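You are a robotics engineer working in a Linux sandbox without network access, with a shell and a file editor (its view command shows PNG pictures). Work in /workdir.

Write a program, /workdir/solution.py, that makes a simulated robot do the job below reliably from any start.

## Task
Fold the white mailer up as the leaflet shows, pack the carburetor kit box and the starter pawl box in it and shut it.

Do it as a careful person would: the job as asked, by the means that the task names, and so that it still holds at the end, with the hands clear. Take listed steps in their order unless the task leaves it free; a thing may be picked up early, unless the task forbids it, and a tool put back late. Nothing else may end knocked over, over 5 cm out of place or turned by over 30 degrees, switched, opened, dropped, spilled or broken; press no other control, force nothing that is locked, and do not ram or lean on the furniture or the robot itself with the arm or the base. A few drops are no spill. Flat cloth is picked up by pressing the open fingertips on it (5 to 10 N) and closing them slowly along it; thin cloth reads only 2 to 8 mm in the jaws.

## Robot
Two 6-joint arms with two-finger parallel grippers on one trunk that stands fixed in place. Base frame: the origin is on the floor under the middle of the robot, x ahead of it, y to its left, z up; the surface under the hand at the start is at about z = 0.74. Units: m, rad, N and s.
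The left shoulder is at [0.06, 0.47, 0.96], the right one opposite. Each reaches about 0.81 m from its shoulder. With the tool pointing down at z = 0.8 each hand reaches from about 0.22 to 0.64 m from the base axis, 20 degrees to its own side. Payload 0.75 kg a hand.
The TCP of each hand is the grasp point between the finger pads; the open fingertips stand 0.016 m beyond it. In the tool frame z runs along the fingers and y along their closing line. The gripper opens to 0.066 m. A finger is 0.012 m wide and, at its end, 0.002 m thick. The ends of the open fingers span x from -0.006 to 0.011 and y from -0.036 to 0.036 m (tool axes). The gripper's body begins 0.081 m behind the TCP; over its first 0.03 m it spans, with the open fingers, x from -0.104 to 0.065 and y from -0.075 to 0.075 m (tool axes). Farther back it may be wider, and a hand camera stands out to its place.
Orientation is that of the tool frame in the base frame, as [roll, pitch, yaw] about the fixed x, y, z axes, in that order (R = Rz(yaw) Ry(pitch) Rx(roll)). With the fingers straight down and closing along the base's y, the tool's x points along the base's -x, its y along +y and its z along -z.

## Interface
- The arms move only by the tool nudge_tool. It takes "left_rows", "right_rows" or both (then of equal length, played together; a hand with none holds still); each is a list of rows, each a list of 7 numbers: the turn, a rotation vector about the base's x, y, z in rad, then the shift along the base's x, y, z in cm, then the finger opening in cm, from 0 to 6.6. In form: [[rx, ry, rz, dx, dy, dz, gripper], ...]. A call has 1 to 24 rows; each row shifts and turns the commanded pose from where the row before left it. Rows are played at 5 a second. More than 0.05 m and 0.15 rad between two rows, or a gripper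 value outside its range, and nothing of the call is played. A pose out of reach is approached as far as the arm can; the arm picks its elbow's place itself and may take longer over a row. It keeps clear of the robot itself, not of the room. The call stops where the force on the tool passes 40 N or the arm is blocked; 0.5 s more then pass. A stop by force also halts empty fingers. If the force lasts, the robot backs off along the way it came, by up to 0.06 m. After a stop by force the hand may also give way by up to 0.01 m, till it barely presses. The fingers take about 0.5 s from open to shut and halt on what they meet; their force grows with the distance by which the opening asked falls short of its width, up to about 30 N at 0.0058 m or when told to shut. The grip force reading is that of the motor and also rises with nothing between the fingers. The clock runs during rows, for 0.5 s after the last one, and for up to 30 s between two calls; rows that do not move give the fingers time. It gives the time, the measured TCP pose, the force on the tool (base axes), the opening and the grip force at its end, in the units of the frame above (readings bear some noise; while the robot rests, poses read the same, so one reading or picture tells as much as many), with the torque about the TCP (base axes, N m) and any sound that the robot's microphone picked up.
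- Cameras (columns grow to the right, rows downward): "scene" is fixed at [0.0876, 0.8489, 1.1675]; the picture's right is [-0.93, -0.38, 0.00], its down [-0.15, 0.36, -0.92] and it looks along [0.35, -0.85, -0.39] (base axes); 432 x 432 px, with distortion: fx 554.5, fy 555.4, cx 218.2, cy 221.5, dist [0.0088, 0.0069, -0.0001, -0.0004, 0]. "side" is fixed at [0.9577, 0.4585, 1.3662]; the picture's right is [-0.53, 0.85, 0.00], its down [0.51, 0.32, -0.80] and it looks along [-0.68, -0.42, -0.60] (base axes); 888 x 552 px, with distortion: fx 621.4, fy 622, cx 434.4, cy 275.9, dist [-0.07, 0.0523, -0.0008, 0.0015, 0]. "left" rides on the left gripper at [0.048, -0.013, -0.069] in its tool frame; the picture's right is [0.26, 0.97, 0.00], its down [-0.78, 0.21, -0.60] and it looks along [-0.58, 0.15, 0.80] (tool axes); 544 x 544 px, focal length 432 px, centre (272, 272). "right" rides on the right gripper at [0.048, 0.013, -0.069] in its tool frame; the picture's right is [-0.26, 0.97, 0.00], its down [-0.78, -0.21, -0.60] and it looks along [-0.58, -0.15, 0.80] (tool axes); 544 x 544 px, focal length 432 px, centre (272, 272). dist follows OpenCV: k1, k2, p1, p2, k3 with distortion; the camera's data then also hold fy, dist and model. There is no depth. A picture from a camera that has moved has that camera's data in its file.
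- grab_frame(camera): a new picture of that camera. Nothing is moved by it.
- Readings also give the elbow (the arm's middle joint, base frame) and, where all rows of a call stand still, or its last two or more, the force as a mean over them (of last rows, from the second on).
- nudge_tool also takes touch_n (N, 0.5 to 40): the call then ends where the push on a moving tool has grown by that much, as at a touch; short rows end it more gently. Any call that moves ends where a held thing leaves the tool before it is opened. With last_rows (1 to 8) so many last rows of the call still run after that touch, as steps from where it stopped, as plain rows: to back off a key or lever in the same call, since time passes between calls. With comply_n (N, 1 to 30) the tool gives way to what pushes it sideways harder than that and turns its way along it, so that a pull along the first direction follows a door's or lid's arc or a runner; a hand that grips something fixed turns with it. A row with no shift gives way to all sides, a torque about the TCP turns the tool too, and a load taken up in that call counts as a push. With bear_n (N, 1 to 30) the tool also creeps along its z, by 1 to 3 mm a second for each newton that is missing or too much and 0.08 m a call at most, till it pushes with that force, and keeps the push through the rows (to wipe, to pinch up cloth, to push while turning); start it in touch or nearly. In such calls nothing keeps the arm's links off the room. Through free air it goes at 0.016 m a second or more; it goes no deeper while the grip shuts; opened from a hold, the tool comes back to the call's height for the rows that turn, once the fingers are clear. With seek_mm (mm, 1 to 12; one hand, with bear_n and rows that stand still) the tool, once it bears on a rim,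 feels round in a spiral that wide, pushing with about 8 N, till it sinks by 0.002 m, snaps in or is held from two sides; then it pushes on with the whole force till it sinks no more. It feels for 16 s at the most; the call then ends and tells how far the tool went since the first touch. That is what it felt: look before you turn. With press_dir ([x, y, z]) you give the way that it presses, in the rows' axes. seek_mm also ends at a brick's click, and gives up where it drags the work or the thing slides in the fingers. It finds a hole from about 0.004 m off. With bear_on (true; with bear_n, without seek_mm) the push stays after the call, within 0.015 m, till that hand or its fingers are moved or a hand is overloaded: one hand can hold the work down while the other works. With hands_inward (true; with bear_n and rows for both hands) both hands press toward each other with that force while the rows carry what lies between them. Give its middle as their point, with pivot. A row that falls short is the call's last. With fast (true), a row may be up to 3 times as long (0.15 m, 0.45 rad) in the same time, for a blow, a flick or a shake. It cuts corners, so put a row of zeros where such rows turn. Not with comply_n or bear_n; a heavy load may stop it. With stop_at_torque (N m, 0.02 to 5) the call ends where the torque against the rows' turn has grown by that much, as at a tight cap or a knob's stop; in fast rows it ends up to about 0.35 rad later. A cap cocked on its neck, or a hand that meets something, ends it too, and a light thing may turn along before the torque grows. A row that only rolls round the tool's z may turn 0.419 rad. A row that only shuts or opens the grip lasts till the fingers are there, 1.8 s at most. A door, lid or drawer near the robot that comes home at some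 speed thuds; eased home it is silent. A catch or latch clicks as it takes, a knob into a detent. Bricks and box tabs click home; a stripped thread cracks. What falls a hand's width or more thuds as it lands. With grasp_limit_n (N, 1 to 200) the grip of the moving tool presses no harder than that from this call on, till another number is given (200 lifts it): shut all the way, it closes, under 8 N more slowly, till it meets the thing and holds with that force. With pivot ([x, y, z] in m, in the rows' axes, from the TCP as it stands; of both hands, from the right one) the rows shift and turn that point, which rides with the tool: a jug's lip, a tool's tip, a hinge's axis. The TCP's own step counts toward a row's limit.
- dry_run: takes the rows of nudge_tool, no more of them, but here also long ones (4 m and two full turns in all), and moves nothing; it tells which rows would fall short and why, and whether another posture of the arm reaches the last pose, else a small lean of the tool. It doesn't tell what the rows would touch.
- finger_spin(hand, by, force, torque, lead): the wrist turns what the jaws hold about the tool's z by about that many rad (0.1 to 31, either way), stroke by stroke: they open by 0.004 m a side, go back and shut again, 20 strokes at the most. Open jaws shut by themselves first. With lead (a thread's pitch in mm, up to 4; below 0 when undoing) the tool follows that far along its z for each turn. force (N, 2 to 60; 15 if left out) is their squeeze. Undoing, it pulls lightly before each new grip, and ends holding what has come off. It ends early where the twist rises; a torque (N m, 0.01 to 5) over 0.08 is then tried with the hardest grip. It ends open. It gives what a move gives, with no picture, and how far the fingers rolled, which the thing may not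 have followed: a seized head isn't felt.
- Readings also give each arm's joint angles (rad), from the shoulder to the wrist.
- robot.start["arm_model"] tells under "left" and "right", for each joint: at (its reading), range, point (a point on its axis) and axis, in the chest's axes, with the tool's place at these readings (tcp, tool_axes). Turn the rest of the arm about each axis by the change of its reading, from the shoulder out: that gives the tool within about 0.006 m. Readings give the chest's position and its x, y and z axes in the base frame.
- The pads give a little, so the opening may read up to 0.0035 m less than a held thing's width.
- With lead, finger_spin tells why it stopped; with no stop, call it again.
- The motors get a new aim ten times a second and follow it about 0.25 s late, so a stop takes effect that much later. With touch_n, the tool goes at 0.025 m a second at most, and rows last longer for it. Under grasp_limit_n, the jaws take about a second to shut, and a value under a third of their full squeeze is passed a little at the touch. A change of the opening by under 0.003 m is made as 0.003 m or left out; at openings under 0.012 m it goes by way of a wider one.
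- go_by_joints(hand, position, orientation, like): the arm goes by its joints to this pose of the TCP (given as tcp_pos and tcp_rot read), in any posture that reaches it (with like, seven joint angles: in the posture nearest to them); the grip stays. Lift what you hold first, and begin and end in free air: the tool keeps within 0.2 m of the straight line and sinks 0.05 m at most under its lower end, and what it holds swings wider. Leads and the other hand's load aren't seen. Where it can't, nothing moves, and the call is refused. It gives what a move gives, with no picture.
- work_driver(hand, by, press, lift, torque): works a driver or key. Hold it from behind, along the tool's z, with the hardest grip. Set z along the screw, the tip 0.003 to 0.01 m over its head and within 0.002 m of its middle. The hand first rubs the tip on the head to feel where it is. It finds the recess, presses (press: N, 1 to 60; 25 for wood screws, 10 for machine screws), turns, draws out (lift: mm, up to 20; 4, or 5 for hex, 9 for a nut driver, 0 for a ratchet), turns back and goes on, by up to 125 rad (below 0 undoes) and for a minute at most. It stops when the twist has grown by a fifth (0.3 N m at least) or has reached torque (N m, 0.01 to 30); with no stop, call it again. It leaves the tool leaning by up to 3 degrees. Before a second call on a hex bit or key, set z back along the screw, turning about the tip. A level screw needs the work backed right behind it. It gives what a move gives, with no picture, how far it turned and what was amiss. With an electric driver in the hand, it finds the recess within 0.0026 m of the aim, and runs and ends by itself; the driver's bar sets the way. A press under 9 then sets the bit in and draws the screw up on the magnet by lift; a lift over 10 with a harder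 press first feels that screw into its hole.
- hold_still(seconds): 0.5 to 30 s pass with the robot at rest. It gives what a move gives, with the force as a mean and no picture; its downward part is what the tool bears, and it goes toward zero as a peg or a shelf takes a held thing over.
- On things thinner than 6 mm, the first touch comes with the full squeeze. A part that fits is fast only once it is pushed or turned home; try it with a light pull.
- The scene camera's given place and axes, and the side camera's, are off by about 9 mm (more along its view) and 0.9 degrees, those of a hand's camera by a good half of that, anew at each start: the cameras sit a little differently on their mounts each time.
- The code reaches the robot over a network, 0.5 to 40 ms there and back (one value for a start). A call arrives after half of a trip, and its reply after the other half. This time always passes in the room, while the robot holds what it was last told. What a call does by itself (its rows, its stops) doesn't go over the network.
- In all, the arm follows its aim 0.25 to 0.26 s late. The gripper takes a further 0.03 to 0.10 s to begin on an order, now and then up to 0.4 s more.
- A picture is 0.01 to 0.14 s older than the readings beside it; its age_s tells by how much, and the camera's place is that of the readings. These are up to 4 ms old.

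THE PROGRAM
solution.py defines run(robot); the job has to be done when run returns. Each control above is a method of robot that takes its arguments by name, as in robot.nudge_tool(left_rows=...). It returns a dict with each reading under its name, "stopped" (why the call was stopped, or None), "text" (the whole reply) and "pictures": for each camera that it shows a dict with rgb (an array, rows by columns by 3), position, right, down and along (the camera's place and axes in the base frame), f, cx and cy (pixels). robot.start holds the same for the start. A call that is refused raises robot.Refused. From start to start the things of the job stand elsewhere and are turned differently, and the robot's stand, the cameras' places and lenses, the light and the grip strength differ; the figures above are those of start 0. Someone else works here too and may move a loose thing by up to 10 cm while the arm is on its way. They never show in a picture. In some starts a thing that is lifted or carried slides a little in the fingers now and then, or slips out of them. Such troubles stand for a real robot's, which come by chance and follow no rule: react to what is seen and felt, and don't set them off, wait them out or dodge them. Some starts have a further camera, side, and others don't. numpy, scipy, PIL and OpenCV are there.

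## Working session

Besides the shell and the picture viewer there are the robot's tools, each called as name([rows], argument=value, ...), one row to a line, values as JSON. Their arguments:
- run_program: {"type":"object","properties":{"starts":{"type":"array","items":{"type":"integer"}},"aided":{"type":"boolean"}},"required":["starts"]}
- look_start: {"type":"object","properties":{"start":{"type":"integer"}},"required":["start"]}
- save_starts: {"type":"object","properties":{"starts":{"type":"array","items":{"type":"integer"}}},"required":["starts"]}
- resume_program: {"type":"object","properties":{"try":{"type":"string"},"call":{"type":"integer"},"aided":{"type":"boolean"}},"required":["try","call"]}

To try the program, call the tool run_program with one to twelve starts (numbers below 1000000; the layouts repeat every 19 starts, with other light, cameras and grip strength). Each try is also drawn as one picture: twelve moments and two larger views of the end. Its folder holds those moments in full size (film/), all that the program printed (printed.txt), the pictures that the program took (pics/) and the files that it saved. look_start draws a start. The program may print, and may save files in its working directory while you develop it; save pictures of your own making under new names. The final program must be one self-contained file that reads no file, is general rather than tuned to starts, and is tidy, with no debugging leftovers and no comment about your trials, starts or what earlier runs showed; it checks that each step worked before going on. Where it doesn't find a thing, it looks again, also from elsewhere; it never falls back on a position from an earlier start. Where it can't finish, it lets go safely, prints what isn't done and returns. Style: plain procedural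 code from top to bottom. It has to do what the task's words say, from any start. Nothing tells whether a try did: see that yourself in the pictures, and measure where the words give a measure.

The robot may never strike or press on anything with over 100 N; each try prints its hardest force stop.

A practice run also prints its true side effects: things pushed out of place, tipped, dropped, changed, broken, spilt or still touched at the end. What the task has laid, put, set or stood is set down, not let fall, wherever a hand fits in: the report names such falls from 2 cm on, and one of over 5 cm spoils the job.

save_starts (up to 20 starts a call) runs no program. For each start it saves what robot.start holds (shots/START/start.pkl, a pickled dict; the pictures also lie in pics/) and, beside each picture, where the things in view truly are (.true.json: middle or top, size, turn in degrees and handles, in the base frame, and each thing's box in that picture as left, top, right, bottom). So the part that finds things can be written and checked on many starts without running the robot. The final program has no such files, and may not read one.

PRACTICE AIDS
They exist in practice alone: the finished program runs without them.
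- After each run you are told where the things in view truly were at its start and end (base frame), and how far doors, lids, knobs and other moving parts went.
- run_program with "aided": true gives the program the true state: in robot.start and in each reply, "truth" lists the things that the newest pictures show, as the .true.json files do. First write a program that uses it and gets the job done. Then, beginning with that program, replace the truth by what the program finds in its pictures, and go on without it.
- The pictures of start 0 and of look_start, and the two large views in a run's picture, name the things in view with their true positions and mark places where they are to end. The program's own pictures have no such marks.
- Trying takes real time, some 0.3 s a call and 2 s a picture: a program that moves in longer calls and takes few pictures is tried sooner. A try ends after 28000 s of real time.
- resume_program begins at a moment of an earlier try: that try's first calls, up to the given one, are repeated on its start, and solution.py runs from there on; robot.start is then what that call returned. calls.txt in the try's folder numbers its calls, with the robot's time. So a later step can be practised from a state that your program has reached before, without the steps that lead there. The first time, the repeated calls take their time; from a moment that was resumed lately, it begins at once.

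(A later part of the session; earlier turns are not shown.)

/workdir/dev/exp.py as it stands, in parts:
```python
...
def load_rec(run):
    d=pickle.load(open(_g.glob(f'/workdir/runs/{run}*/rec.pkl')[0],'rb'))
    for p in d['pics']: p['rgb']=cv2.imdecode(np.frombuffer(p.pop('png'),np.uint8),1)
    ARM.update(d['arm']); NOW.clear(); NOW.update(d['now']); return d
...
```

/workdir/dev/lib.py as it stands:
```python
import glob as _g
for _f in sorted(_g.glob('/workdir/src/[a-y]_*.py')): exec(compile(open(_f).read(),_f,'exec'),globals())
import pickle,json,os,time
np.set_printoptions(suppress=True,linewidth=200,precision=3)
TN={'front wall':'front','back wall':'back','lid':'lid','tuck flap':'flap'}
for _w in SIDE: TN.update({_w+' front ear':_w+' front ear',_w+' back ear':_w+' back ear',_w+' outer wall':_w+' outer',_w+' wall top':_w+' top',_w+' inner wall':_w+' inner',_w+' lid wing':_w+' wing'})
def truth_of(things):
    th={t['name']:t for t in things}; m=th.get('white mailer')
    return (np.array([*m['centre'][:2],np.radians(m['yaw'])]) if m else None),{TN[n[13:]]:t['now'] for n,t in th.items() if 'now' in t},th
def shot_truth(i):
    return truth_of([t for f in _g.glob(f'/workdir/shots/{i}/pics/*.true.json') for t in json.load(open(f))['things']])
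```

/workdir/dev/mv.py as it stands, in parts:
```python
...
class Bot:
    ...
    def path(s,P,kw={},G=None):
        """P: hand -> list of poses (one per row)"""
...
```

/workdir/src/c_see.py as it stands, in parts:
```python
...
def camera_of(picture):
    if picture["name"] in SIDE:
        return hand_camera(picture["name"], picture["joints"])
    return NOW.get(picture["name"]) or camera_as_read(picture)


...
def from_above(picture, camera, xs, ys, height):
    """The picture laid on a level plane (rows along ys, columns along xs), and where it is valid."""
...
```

run_program(starts=[5,7,12,18], aided=true)

```text
start 5: the program crashed; ended at 77 s after 43 calls; force stops 0; side effects: none; picture: runs/051_start5/film.png
truly, at the start (base frame, m): white mailer middle [0.426, 0.198, 0.741], turned 147.0 degrees; carburetor kit box middle [0.282, 0.423, 0.749], turned -74.0 degrees; white mailer inside top [0.424, 0.195, 0.743], turned 147.0 degrees; starter pawl box middle [0.509, -0.082, 0.75], turned 118.0 degrees; white mailer tuck flap middle [0.288, -0.012, 0.741], turned to -0.0 degrees (shut 90.0, open 0.0); white mailer lid middle [0.332, 0.056, 0.741], turned to -0.0 degrees (shut 90.0, open 0.0); white mailer right lid wing middle [0.247, 0.112, 0.741], turned to 0.0 degrees (shut 90.0, open 0.0); white mailer left lid wing middle [0.418, 0.0, 0.741], turned to 0.0 degrees (shut 90.0, open 0.0); white mailer back wall middle [0.379, 0.126, 0.741], turned to -0.0 degrees (shut 90.0, open 0.0); white mailer right back ear middle [0.289, 0.187, 0.741], turned to 0.0 degrees (shut 90.0, open 0.0); white mailer left back ear middle [0.47, 0.069, 0.741], turned to 0.0 degrees (shut 90.0, open 0.0); white mailer right front ear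 middle [0.382, 0.328, 0.741], turned to -0.0 degrees (shut 90.0, open 0.0); white mailer right outer wall middle [0.323, 0.266, 0.741], turned to -0.0 degrees (shut 90.0, open 0.0); white mailer right wall top middle [0.291, 0.287, 0.741], turned to -0.0 degrees (shut 90.0, open 0.0); white mailer right inner wall middle [0.26, 0.307, 0.741], turned to -0.0 degrees (shut 90.0, open 0.0); white mailer front wall middle [0.473, 0.27, 0.741], turned to 0.0 degrees (shut 90.0, open 0.0)
truly, at the end (base frame, m): white mailer middle [0.426, 0.198, 0.741], turned 147.0 degrees; carburetor kit box middle [0.282, 0.423, 0.749], turned -74.0 degrees; white mailer inside top [0.424, 0.195, 0.743], turned 147.0 degrees; starter pawl box middle [0.509, -0.082, 0.75], turned 118.0 degrees; white mailer right inner wall middle [0.26, 0.307, 0.741], turned to -0.0 degrees (shut 90.0, open 0.0); white mailer right wall top middle [0.291, 0.287, 0.741], turned to -0.0 degrees (shut 90.0, open 0.0); white mailer right outer wall middle [0.323, 0.266, 0.741], turned to -0.0 degrees (shut 90.0, open 0.0); white mailer right back ear middle [0.289, 0.187, 0.741], turned to 0.0 degrees (shut 90.0, open 0.0); white mailer right front ear middle [0.382, 0.328, 0.741], turned to -0.0 degrees (shut 90.0, open 0.0); white mailer right lid wing middle [0.247, 0.112, 0.741], turned to 0.0 degrees (shut 90.0, open 0.0); yellow towel middle [0.424, -0.565, 0.763], its own corners [[0.411, -0.553, 0.743], [0.386, -0.666, 0.772], [0.35, -0.626, 0.756], [0.528, -0.512, 0.745]], 23% lying open; white mailer back wall middle [0.379, 0.126, 0.741], turned to -0.0 degrees (shut 90.0, open 0.0); white mailer front wall middle [0.473, 0.27, 0.741], turned to 0.0 degrees (shut 90.0, open 0.0); white mailer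 lid middle [0.332, 0.056, 0.741], turned to -0.0 degrees (shut 90.0, open 0.0); white mailer tuck flap middle [0.288, -0.012, 0.741], turned to -0.0 degrees (shut 90.0, open 0.0); white mailer left lid wing middle [0.418, 0.0, 0.741], turned to 0.0 degrees (shut 90.0, open 0.0)
truly, parts that move: white mailer tuck flap turns from 90 (shut) to 0 (open) degrees: -0 at the start, -0 to -0 on the way, -0 at the end; white mailer lid turns from 90 (shut) to 0 (open) degrees: -0 at the start, -0 to -0 on the way, -0 at the end; white mailer right lid wing turns from 90 (shut) to 0 (open) degrees: 0 at the start, 0 to 0 on the way, 0 at the end; white mailer left lid wing turns from 90 (shut) to 0 (open) degrees: 0 at the start, 0 to 0 on the way, 0 at the end; white mailer back wall turns from 90 (shut) to 0 (open) degrees: -0 at the start, -0 to -0 on the way, -0 at the end; white mailer right back ear turns from 90 (shut) to 0 (open) degrees: 0 at the start, 0 to 0 on the way, 0 at the end; white mailer left back ear turns from 90 (shut) to 0 (open) degrees: 0 at the start, 0 to 0 on the way, 0 at the end; white mailer right front ear turns from 90 (shut) to 0 (open) degrees: -0 at the start, -0 to -0 on the way, -0 at the end
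Traceback (most recent call last):
  File "solution.py", line 15, in run
    fly(h,pose); snap(h)
    ~~~^^^^^^^^
  File "/workdir/src/b_route.py", line 118, in fly
    raise Stuck("the %s hand was stopped on its way" % hand)
lib.Stuck: the left hand was stopped on its way

start 7: the program crashed; ended at 73 s after 41 calls; force stops 0; side effects: none; picture: runs/051_start7/film.png
truly, at the start (base frame, m): white mailer middle [0.417, -0.14, 0.741], turned -111.0 degrees; carburetor kit box middle [0.406, 0.218, 0.749], turned 97.0 degrees; white mailer inside top [0.421, -0.141, 0.743], turned -111.0 degrees; starter pawl box middle [0.347, -0.477, 0.75], turned -130.0 degrees; white mailer right back ear middle [0.458, -0.271, 0.741], turned to 0.0 degrees (shut 90.0, open 0.0); white mailer left front ear middle [0.377, -0.009, 0.741], turned to -0.0 degrees (shut 90.0, open 0.0); white mailer right lid wing middle [0.54, -0.296, 0.741], turned to 0.0 degrees (shut 90.0, open 0.0); white mailer right inner wall middle [0.347, -0.325, 0.741], turned to -0.0 degrees (shut 90.0, open 0.0); white mailer right wall top middle [0.36, -0.29, 0.741], turned to -0.0 degrees (shut 90.0, open 0.0); white mailer right outer wall middle [0.374, -0.255, 0.741], turned to -0.0 degrees (shut 90.0, open 0.0); white mailer left wall top middle [0.475, 0.01, 0.741], turned to -0.0 degrees (shut 90.0, open 0.0); white mailer left outer wall middle [0.461, -0.025, 0.741], turned to -0.0 degrees (shut 90.0, open 0.0); white mailer left inner wall middle [0.488, 0.045, 0.741], turned to -0.0 degrees (shut 90.0, open 0.0); white mailer front wall middle [0.337, -0.109, 0.741], turned to 0.0 degrees (shut 90.0, open 0.0); white mailer back wall middle [0.498, -0.171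, 0.741], turned to -0.0 degrees (shut 90.0, open 0.0); white mailer lid middle [0.577, -0.201, 0.741], turned to -0.0 degrees (shut 90.0, open 0.0)
truly, at the end (base frame, m): white mailer middle [0.417, -0.14, 0.741], turned -111.0 degrees; carburetor kit box middle [0.406, 0.218, 0.749], turned 97.0 degrees; white mailer inside top [0.421, -0.141, 0.743], turned -111.0 degrees; starter pawl box middle [0.347, -0.477, 0.75], turned -130.0 degrees; white mailer right inner wall middle [0.347, -0.325, 0.741], turned to -0.0 degrees (shut 90.0, open 0.0); white mailer right wall top middle [0.36, -0.29, 0.741], turned to -0.0 degrees (shut 90.0, open 0.0); white mailer right outer wall middle [0.374, -0.255, 0.741], turned to -0.0 degrees (shut 90.0, open 0.0); white mailer right front ear middle [0.3, -0.21, 0.741], turned to -0.0 degrees (shut 90.0, open 0.0); white mailer right back ear middle [0.458, -0.271, 0.741], turned to 0.0 degrees (shut 90.0, open 0.0); white mailer right lid wing middle [0.54, -0.296, 0.741], turned to 0.0 degrees (shut 90.0, open 0.0); white mailer front wall middle [0.337, -0.109, 0.741], turned to 0.0 degrees (shut 90.0, open 0.0); white mailer back wall middle [0.498, -0.171, 0.741], turned to -0.0 degrees (shut 90.0, open 0.0); white mailer lid middle [0.577, -0.201, 0.741], turned to -0.0 degrees (shut 90.0, open 0.0); white mailer tuck flap middle [0.652, -0.229, 0.741], turned to -0.0 degrees (shut 90.0, open 0.0); white mailer left front ear middle [0.377, -0.009, 0.741], turned to -0.0 degrees (shut 90.0, open 0.0); white mailer left back ear middle [0.535, -0.069, 0.741], turned to 0.0 degrees (shut 90.0, open 0.0)
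truly, parts that move: white mailer right back ear turns from 90 (shut) to 0 (open) degrees: 0 at the start, 0 to 0 on the way, 0 at the end; white mailer left front ear turns from 90 (shut) to 0 (open) degrees: -0 at the start, -0 to -0 on the way, -0 at the end; white mailer right lid wing turns from 90 (shut) to 0 (open) degrees: 0 at the start, 0 to 0 on the way, 0 at the end; white mailer right inner wall turns from 90 (shut) to 0 (open) degrees: -0 at the start, -0 to -0 on the way, -0 at the end; white mailer right wall top turns from 90 (shut) to 0 (open) degrees: -0 at the start, -0 to -0 on the way, -0 at the end; white mailer right outer wall turns from 90 (shut) to 0 (open) degrees: -0 at the start, -0 to -0 on the way, -0 at the end; white mailer left wall top turns from 90 (shut) to 0 (open) degrees: -0 at the start, -0 to -0 on the way, -0 at the end; white mailer left outer wall turns from 90 (shut) to 0 (open) degrees: -0 at the start, -0 to -0 on the way, -0 at the end
Traceback (most recent call last):
  File "solution.py", line 15, in run
    fly(h,pose); snap(h)
    ~~~^^^^^^^^
  File "/workdir/src/b_route.py", line 118, in fly
    raise Stuck("the %s hand was stopped on its way" % hand)
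lib.Stuck: the left hand was stopped on its way

start 12: the program crashed; ended at 75 s after 37 calls; force stops 0; side effects: none; picture: runs/051_start12/film.png
truly, at the start (base frame, m): white mailer middle [0.237, -0.076, 0.741], turned -80.0 degrees; carburetor kit box middle [0.304, 0.222, 0.749], turned 136.0 degrees; white mailer inside top [0.241, -0.076, 0.743], turned -80.0 degrees; starter pawl box middle [0.353, -0.355, 0.75], turned 171.0 degrees; white mailer left lid wing middle [0.387, 0.053, 0.741], turned to 0.0 degrees (shut 90.0, open 0.0); white mailer left back ear middle [0.302, 0.044, 0.741], turned to 0.0 degrees (shut 90.0, open 0.0); white mailer lid middle [0.405, -0.047, 0.741], turned to -0.0 degrees (shut 90.0, open 0.0); white mailer back wall middle [0.322, -0.062, 0.741], turned to -0.0 degrees (shut 90.0, open 0.0); white mailer left outer wall middle [0.216, 0.045, 0.741], turned to -0.0 degrees (shut 90.0, open 0.0); white mailer left wall top middle [0.21, 0.082, 0.741], turned to -0.0 degrees (shut 90.0, open 0.0); white mailer left inner wall middle [0.204, 0.119, 0.741], turned to -0.0 degrees (shut 90.0, open 0.0); white mailer right inner wall middle [0.27, -0.271, 0.741], turned to -0.0 degrees (shut 90.0, open 0.0); white mailer right back ear middle [0.338, -0.168, 0.741], turned to 0.0 degrees (shut 90.0, open 0.0); white mailer tuck flap middle [0.485, -0.034, 0.741], turned to -0.0 degrees (shut 90.0, open 0.0); white mailer right wall top middle [0.264, -0.235, 0.741], turned to -0.0 degrees (shut 90.0, open 0.0); white mailer right lid wing middle [0.422, -0.148, 0.741], turned to 0.0 degrees (shut 90.0, open 0.0)
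truly, at the end (base frame, m): white mailer middle [0.237, -0.076, 0.741], turned -80.0 degrees; carburetor kit box middle [0.304, 0.222, 0.749], turned 136.0 degrees; white mailer inside top [0.241, -0.076, 0.743], turned -80.0 degrees; starter pawl box middle [0.353, -0.355, 0.75], turned 171.0 degrees; white mailer right inner wall middle [0.27, -0.271, 0.741], turned to -0.0 degrees (shut 90.0, open 0.0); white mailer right wall top middle [0.264, -0.235, 0.741], turned to -0.0 degrees (shut 90.0, open 0.0); white mailer right outer wall middle [0.258, -0.197, 0.741], turned to -0.0 degrees (shut 90.0, open 0.0); white mailer right back ear middle [0.338, -0.168, 0.741], turned to 0.0 degrees (shut 90.0, open 0.0); white mailer left inner wall middle [0.204, 0.119, 0.741], turned to -0.0 degrees (shut 90.0, open 0.0); white mailer right front ear middle [0.172, -0.197, 0.741], turned to -0.0 degrees (shut 90.0, open 0.0); white mailer right lid wing middle [0.422, -0.148, 0.741], turned to 0.0 degrees (shut 90.0, open 0.0); white mailer left wall top middle [0.21, 0.082, 0.741], turned to -0.0 degrees (shut 90.0, open 0.0); white mailer back wall middle [0.322, -0.062, 0.741], turned to -0.0 degrees (shut 90.0, open 0.0); white mailer left outer wall middle [0.216, 0.045, 0.741], turned to -0.0 degrees (shut 90.0, open 0.0); white mailer front wall middle [0.153, -0.091, 0.741], turned to 0.0 degrees (shut 90.0, open 0.0); white mailer lid middle [0.405, -0.047, 0.741], turned to -0.0 degrees (shut 90.0, open 0.0)
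truly, parts that move: white mailer left lid wing turns from 90 (shut) to 0 (open) degrees: 0 at the start, 0 to 0 on the way, 0 at the end; white mailer left back ear turns from 90 (shut) to 0 (open) degrees: 0 at the start, 0 to 0 on the way, 0 at the end; white mailer lid turns from 90 (shut) to 0 (open) degrees: -0 at the start, -0 to -0 on the way, -0 at the end; white mailer back wall turns from 90 (shut) to 0 (open) degrees: -0 at the start, -0 to -0 on the way, -0 at the end; white mailer left outer wall turns from 90 (shut) to 0 (open) degrees: -0 at the start, -0 to -0 on the way, -0 at the end; white mailer left wall top turns from 90 (shut) to 0 (open) degrees: -0 at the start, -0 to -0 on the way, -0 at the end; white mailer left inner wall turns from 90 (shut) to 0 (open) degrees: -0 at the start, -0 to -0 on the way, -0 at the end; white mailer right inner wall turns from 90 (shut) to 0 (open) degrees: -0 at the start, -0 to -0 on the way, -0 at the end
Traceback (most recent call last):
  File "solution.py", line 15, in run
    fly(h,pose); snap(h)
    ~~~^^^^^^^^
  File "/workdir/src/b_route.py", line 118, in fly
    raise Stuck("the %s hand was stopped on its way" % hand)
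lib.Stuck: the left hand was stopped on its way

start 18: the program crashed; ended at 76 s after 43 calls; force stops 0; side effects: none; picture: runs/051_start18/film.png
truly, at the start (base frame, m): white mailer middle [0.419, -0.001, 0.741], turned 139.0 degrees; carburetor kit box middle [0.368, 0.304, 0.749], turned -136.0 degrees; white mailer inside top [0.416, -0.005, 0.743], turned 139.0 degrees; starter pawl box middle [0.395, -0.408, 0.75], turned -46.0 degrees; white mailer left lid wing middle [0.385, -0.197, 0.741], turned to 0.0 degrees (shut 90.0, open 0.0); white mailer lid middle [0.307, -0.131, 0.741], turned to -0.0 degrees (shut 90.0, open 0.0); white mailer left back ear middle [0.445, -0.136, 0.741], turned to 0.0 degrees (shut 90.0, open 0.0); white mailer tuck flap middle [0.255, -0.192, 0.741], turned to -0.0 degrees (shut 90.0, open 0.0); white mailer right wall top middle [0.297, 0.104, 0.741], turned to -0.0 degrees (shut 90.0, open 0.0); white mailer right outer wall middle [0.326, 0.079, 0.741], turned to -0.0 degrees (shut 90.0, open 0.0); white mailer right inner wall middle [0.269, 0.128, 0.741], turned to -0.0 degrees (shut 90.0, open 0.0); white mailer right front ear middle [0.393, 0.133, 0.741], turned to -0.0 degrees (shut 90.0, open 0.0); white mailer back wall middle [0.363, -0.067, 0.741], turned to -0.0 degrees (shut 90.0, open 0.0); white mailer right back ear middle [0.282, 0.005, 0.741], turned to 0.0 degrees (shut 90.0, open 0.0); white mailer left outer wall middle [0.512, -0.082, 0.741], turned to -0.0 degrees (shut 90.0, open 0.0); white mailer right lid wing middle [0.23, -0.063, 0.741], turned to 0.0 degrees (shut 90.0, open 0.0)
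truly, at the end (base frame, m): white mailer middle [0.419, -0.001, 0.741], turned 139.0 degrees; carburetor kit box middle [0.368, 0.304, 0.749], turned -136.0 degrees; white mailer inside top [0.416, -0.005, 0.743], turned 139.0 degrees; starter pawl box middle [0.395, -0.408, 0.75], turned -46.0 degrees; white mailer left lid wing middle [0.385, -0.197, 0.741], turned to 0.0 degrees (shut 90.0, open 0.0); white mailer tuck flap middle [0.255, -0.192, 0.741], turned to -0.0 degrees (shut 90.0, open 0.0); white mailer right inner wall middle [0.269, 0.128, 0.741], turned to -0.0 degrees (shut 90.0, open 0.0); white mailer lid middle [0.307, -0.131, 0.741], turned to -0.0 degrees (shut 90.0, open 0.0); white mailer right wall top middle [0.297, 0.104, 0.741], turned to -0.0 degrees (shut 90.0, open 0.0); white mailer left back ear middle [0.445, -0.136, 0.741], turned to 0.0 degrees (shut 90.0, open 0.0); white mailer back wall middle [0.363, -0.067, 0.741], turned to -0.0 degrees (shut 90.0, open 0.0); white mailer right outer wall middle [0.326, 0.079, 0.741], turned to -0.0 degrees (shut 90.0, open 0.0); white mailer right lid wing middle [0.23, -0.063, 0.741], turned to 0.0 degrees (shut 90.0, open 0.0); white mailer right front ear middle [0.393, 0.133, 0.741], turned to -0.0 degrees (shut 90.0, open 0.0); white mailer left wall top middle [0.541, -0.107, 0.741], turned to -0.0 degrees (shut 90.0, open 0.0); white mailer left inner wall middle [0.569, -0.131, 0.741], turned to -0.0 degrees (shut 90.0, open 0.0)
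truly, parts that move: white mailer left lid wing turns from 90 (shut) to 0 (open) degrees: 0 at the start, 0 to 0 on the way, 0 at the end; white mailer lid turns from 90 (shut) to 0 (open) degrees: -0 at the start, -0 to -0 on the way, -0 at the end; white mailer left back ear turns from 90 (shut) to 0 (open) degrees: 0 at the start, 0 to 0 on the way, 0 at the end; white mailer tuck flap turns from 90 (shut) to 0 (open) degrees: -0 at the start, -0 to -0 on the way, -0 at the end; white mailer right wall top turns from 90 (shut) to 0 (open) degrees: -0 at the start, -0 to -0 on the way, -0 at the end; white mailer right outer wall turns from 90 (shut) to 0 (open) degrees: -0 at the start, -0 to -0 on the way, -0 at the end; white mailer right inner wall turns from 90 (shut) to 0 (open) degrees: -0 at the start, -0 to -0 on the way, -0 at the end; white mailer right front ear turns from 90 (shut) to 0 (open) degrees: -0 at the start, -0 to -0 on the way, -0 at the end
Traceback (most recent call last):
  File "solution.py", line 15, in run
    fly(h,pose); snap(h)
    ~~~^^^^^^^^
  File "/workdir/src/b_route.py", line 118, in fly
    raise Stuck("the %s hand was stopped on its way" % hand)
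lib.Stuck: the left hand was stopped on its way
```

```bash
cd /workdir; for d in $(ls -d runs/* | tail -4); do echo $d; cat $d/log.txt; done
```

```text
runs/051_start12
cal 10 [0.9, 2.0, 0.9, 1.9, 1.0, 1.2, 2.0, 1.4, 1.5, 1.5] cpu 4.622 real 58.583
left [-1.0, -9.9, 4.8, 12.6, -14.1, -1.5, 0.3, 1.5, -3.3, -0.6, 0.7, 0.2, 3.1, 2.3, -0.5]
right [0.9, 0.8, -1.5, 33.0, -21.4, -5.6, 0.1, -1.3, 0.3, -1.3, 0.7, -0.3, -2.8, 2.8, -1.1]
toff [0.2, 0.5, -0.0]
REACH left hand out of reach, approached as fa
runs/051_start18
cal 16 [1.3, 2.1, 0.8, 1.5, 1.7, 2.5, 1.2, 2.0, 2.0, 1.6, 1.2, 1.7, 1.0, 2.2, 1.3, 1.3] cpu 5.537 real 59.511
left [18.4, 6.1, -9.6, -18.5, -25.0, -15.3, -1.4, -0.1, 0.3, -1.2, -0.0, 0.4, 1.7, 5.5, 0.3]
right [-4.4, 0.2, 0.7, -25.1, 34.0, -12.5, 1.4, -0.2, -1.0, -1.5, -0.4, 0.6, -3.4, 0.8, -0.1]
toff [0.8, -5.3, -0.7]
REACH left hand out of reach, approached as fa
runs/051_start5
   JOINTS left ['calibrate:56'] [2.5, -1.8, 0.2, -0.6] [2.6, -1.3, 0.2, 1.1]
cal 14 [1.2, 1.3, 1.5, 1.4, 2.1, 0.9, 2.6, 3.0, 1.6, 1.4, 1.4, 2.4, 1.9, 1.9] cpu 5.562 real 61.256
left [25.4, 2.9, -6.8, -53.2, -43.6, -29.7, -3.6, 2.9, -1.4, -0.7, 0.5, 0.3, 3.4, 2.4, -0.2]
right [-32.6, -4.3, -16.2, 107.3, 22.4, -25.9, 3.1, -3.2, -3.8, -1.3, -0.2, 0.1, -4.3, 1.9, -0.3]
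toff [4.7, 2.7, -0.6]
REACH left hand out of reach, approached as fa
runs/051_start7
   JOINTS right ['calibrate:56'] [2.4, -1.8, 0.2, -0.7] [2.7, -1.2, 0.3, 1.1]
cal 15 [2.8, 2.5, 1.6, 1.5, 1.6, 3.9, 1.4, 4.3, 2.3, 1.6, 3.8, 3.3, 4.2, 1.5, 2.3] cpu 5.117 real 57.016
left [-5.2, 3.9, -12.1, 48.4, -2.0, -29.9, -0.1, 3.2, 0.9, -0.6, -0.2, 0.0, 4.3, 4.4, 0.5]
right [-3.0, -1.8, 7.1, 19.5, -3.8, 0.3, -0.3, -3.3, 2.1, -1.3, 0.8, 0.1, -5.9, 3.4, -1.4]
toff [-1.9, -1.2, -0.2]
REACH left hand out of reach, approached as fa
```

```bash
cd /workdir; cat > dev/d4.py <<'E'
import sys,os; sys.path.insert(0,'/workdir/dev'); os.chdir('/workdir/pics')
from exp import *
out=[]
for r in ('051_start5','051_start7','051_start12','051_start18'):
    d=load_rec(r); xs,ys=np.arange(0.85,0.0,-0.003),np.arange(0.7,-0.7,-0.003)
    st=[]
    for p in d['pics']:
        if p['name'] in SIDE:
            rgb,v=from_above(p,camera_of(p),xs,ys,TABLE); v&=rgb[...,0]>25
            rgb[~v]=np.nan; st.append(rgb)
    m=np.nan_to_num(np.nanmedian(st,0)).transpose(1,0,2).astype(np.uint8).copy()
    for x in (0.17,0.3,0.58): cv2.line(m,(0,int((0.85-x)/0.003)),(20,int((0.85-x)/0.003)),(0,255,0))
    out.append(m)
cv2.imwrite('m.png',np.vstack([np.hstack(out[:2]),np.hstack(out[2:])])[...,::-1])
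E
python3 dev/d4.py 2>&1 | grep -v Warn | tail -3
```

```text
  m=np.nan_to_num(np.nanmedian(st,0)).transpose(1,0,2).astype(np.uint8).copy()
```

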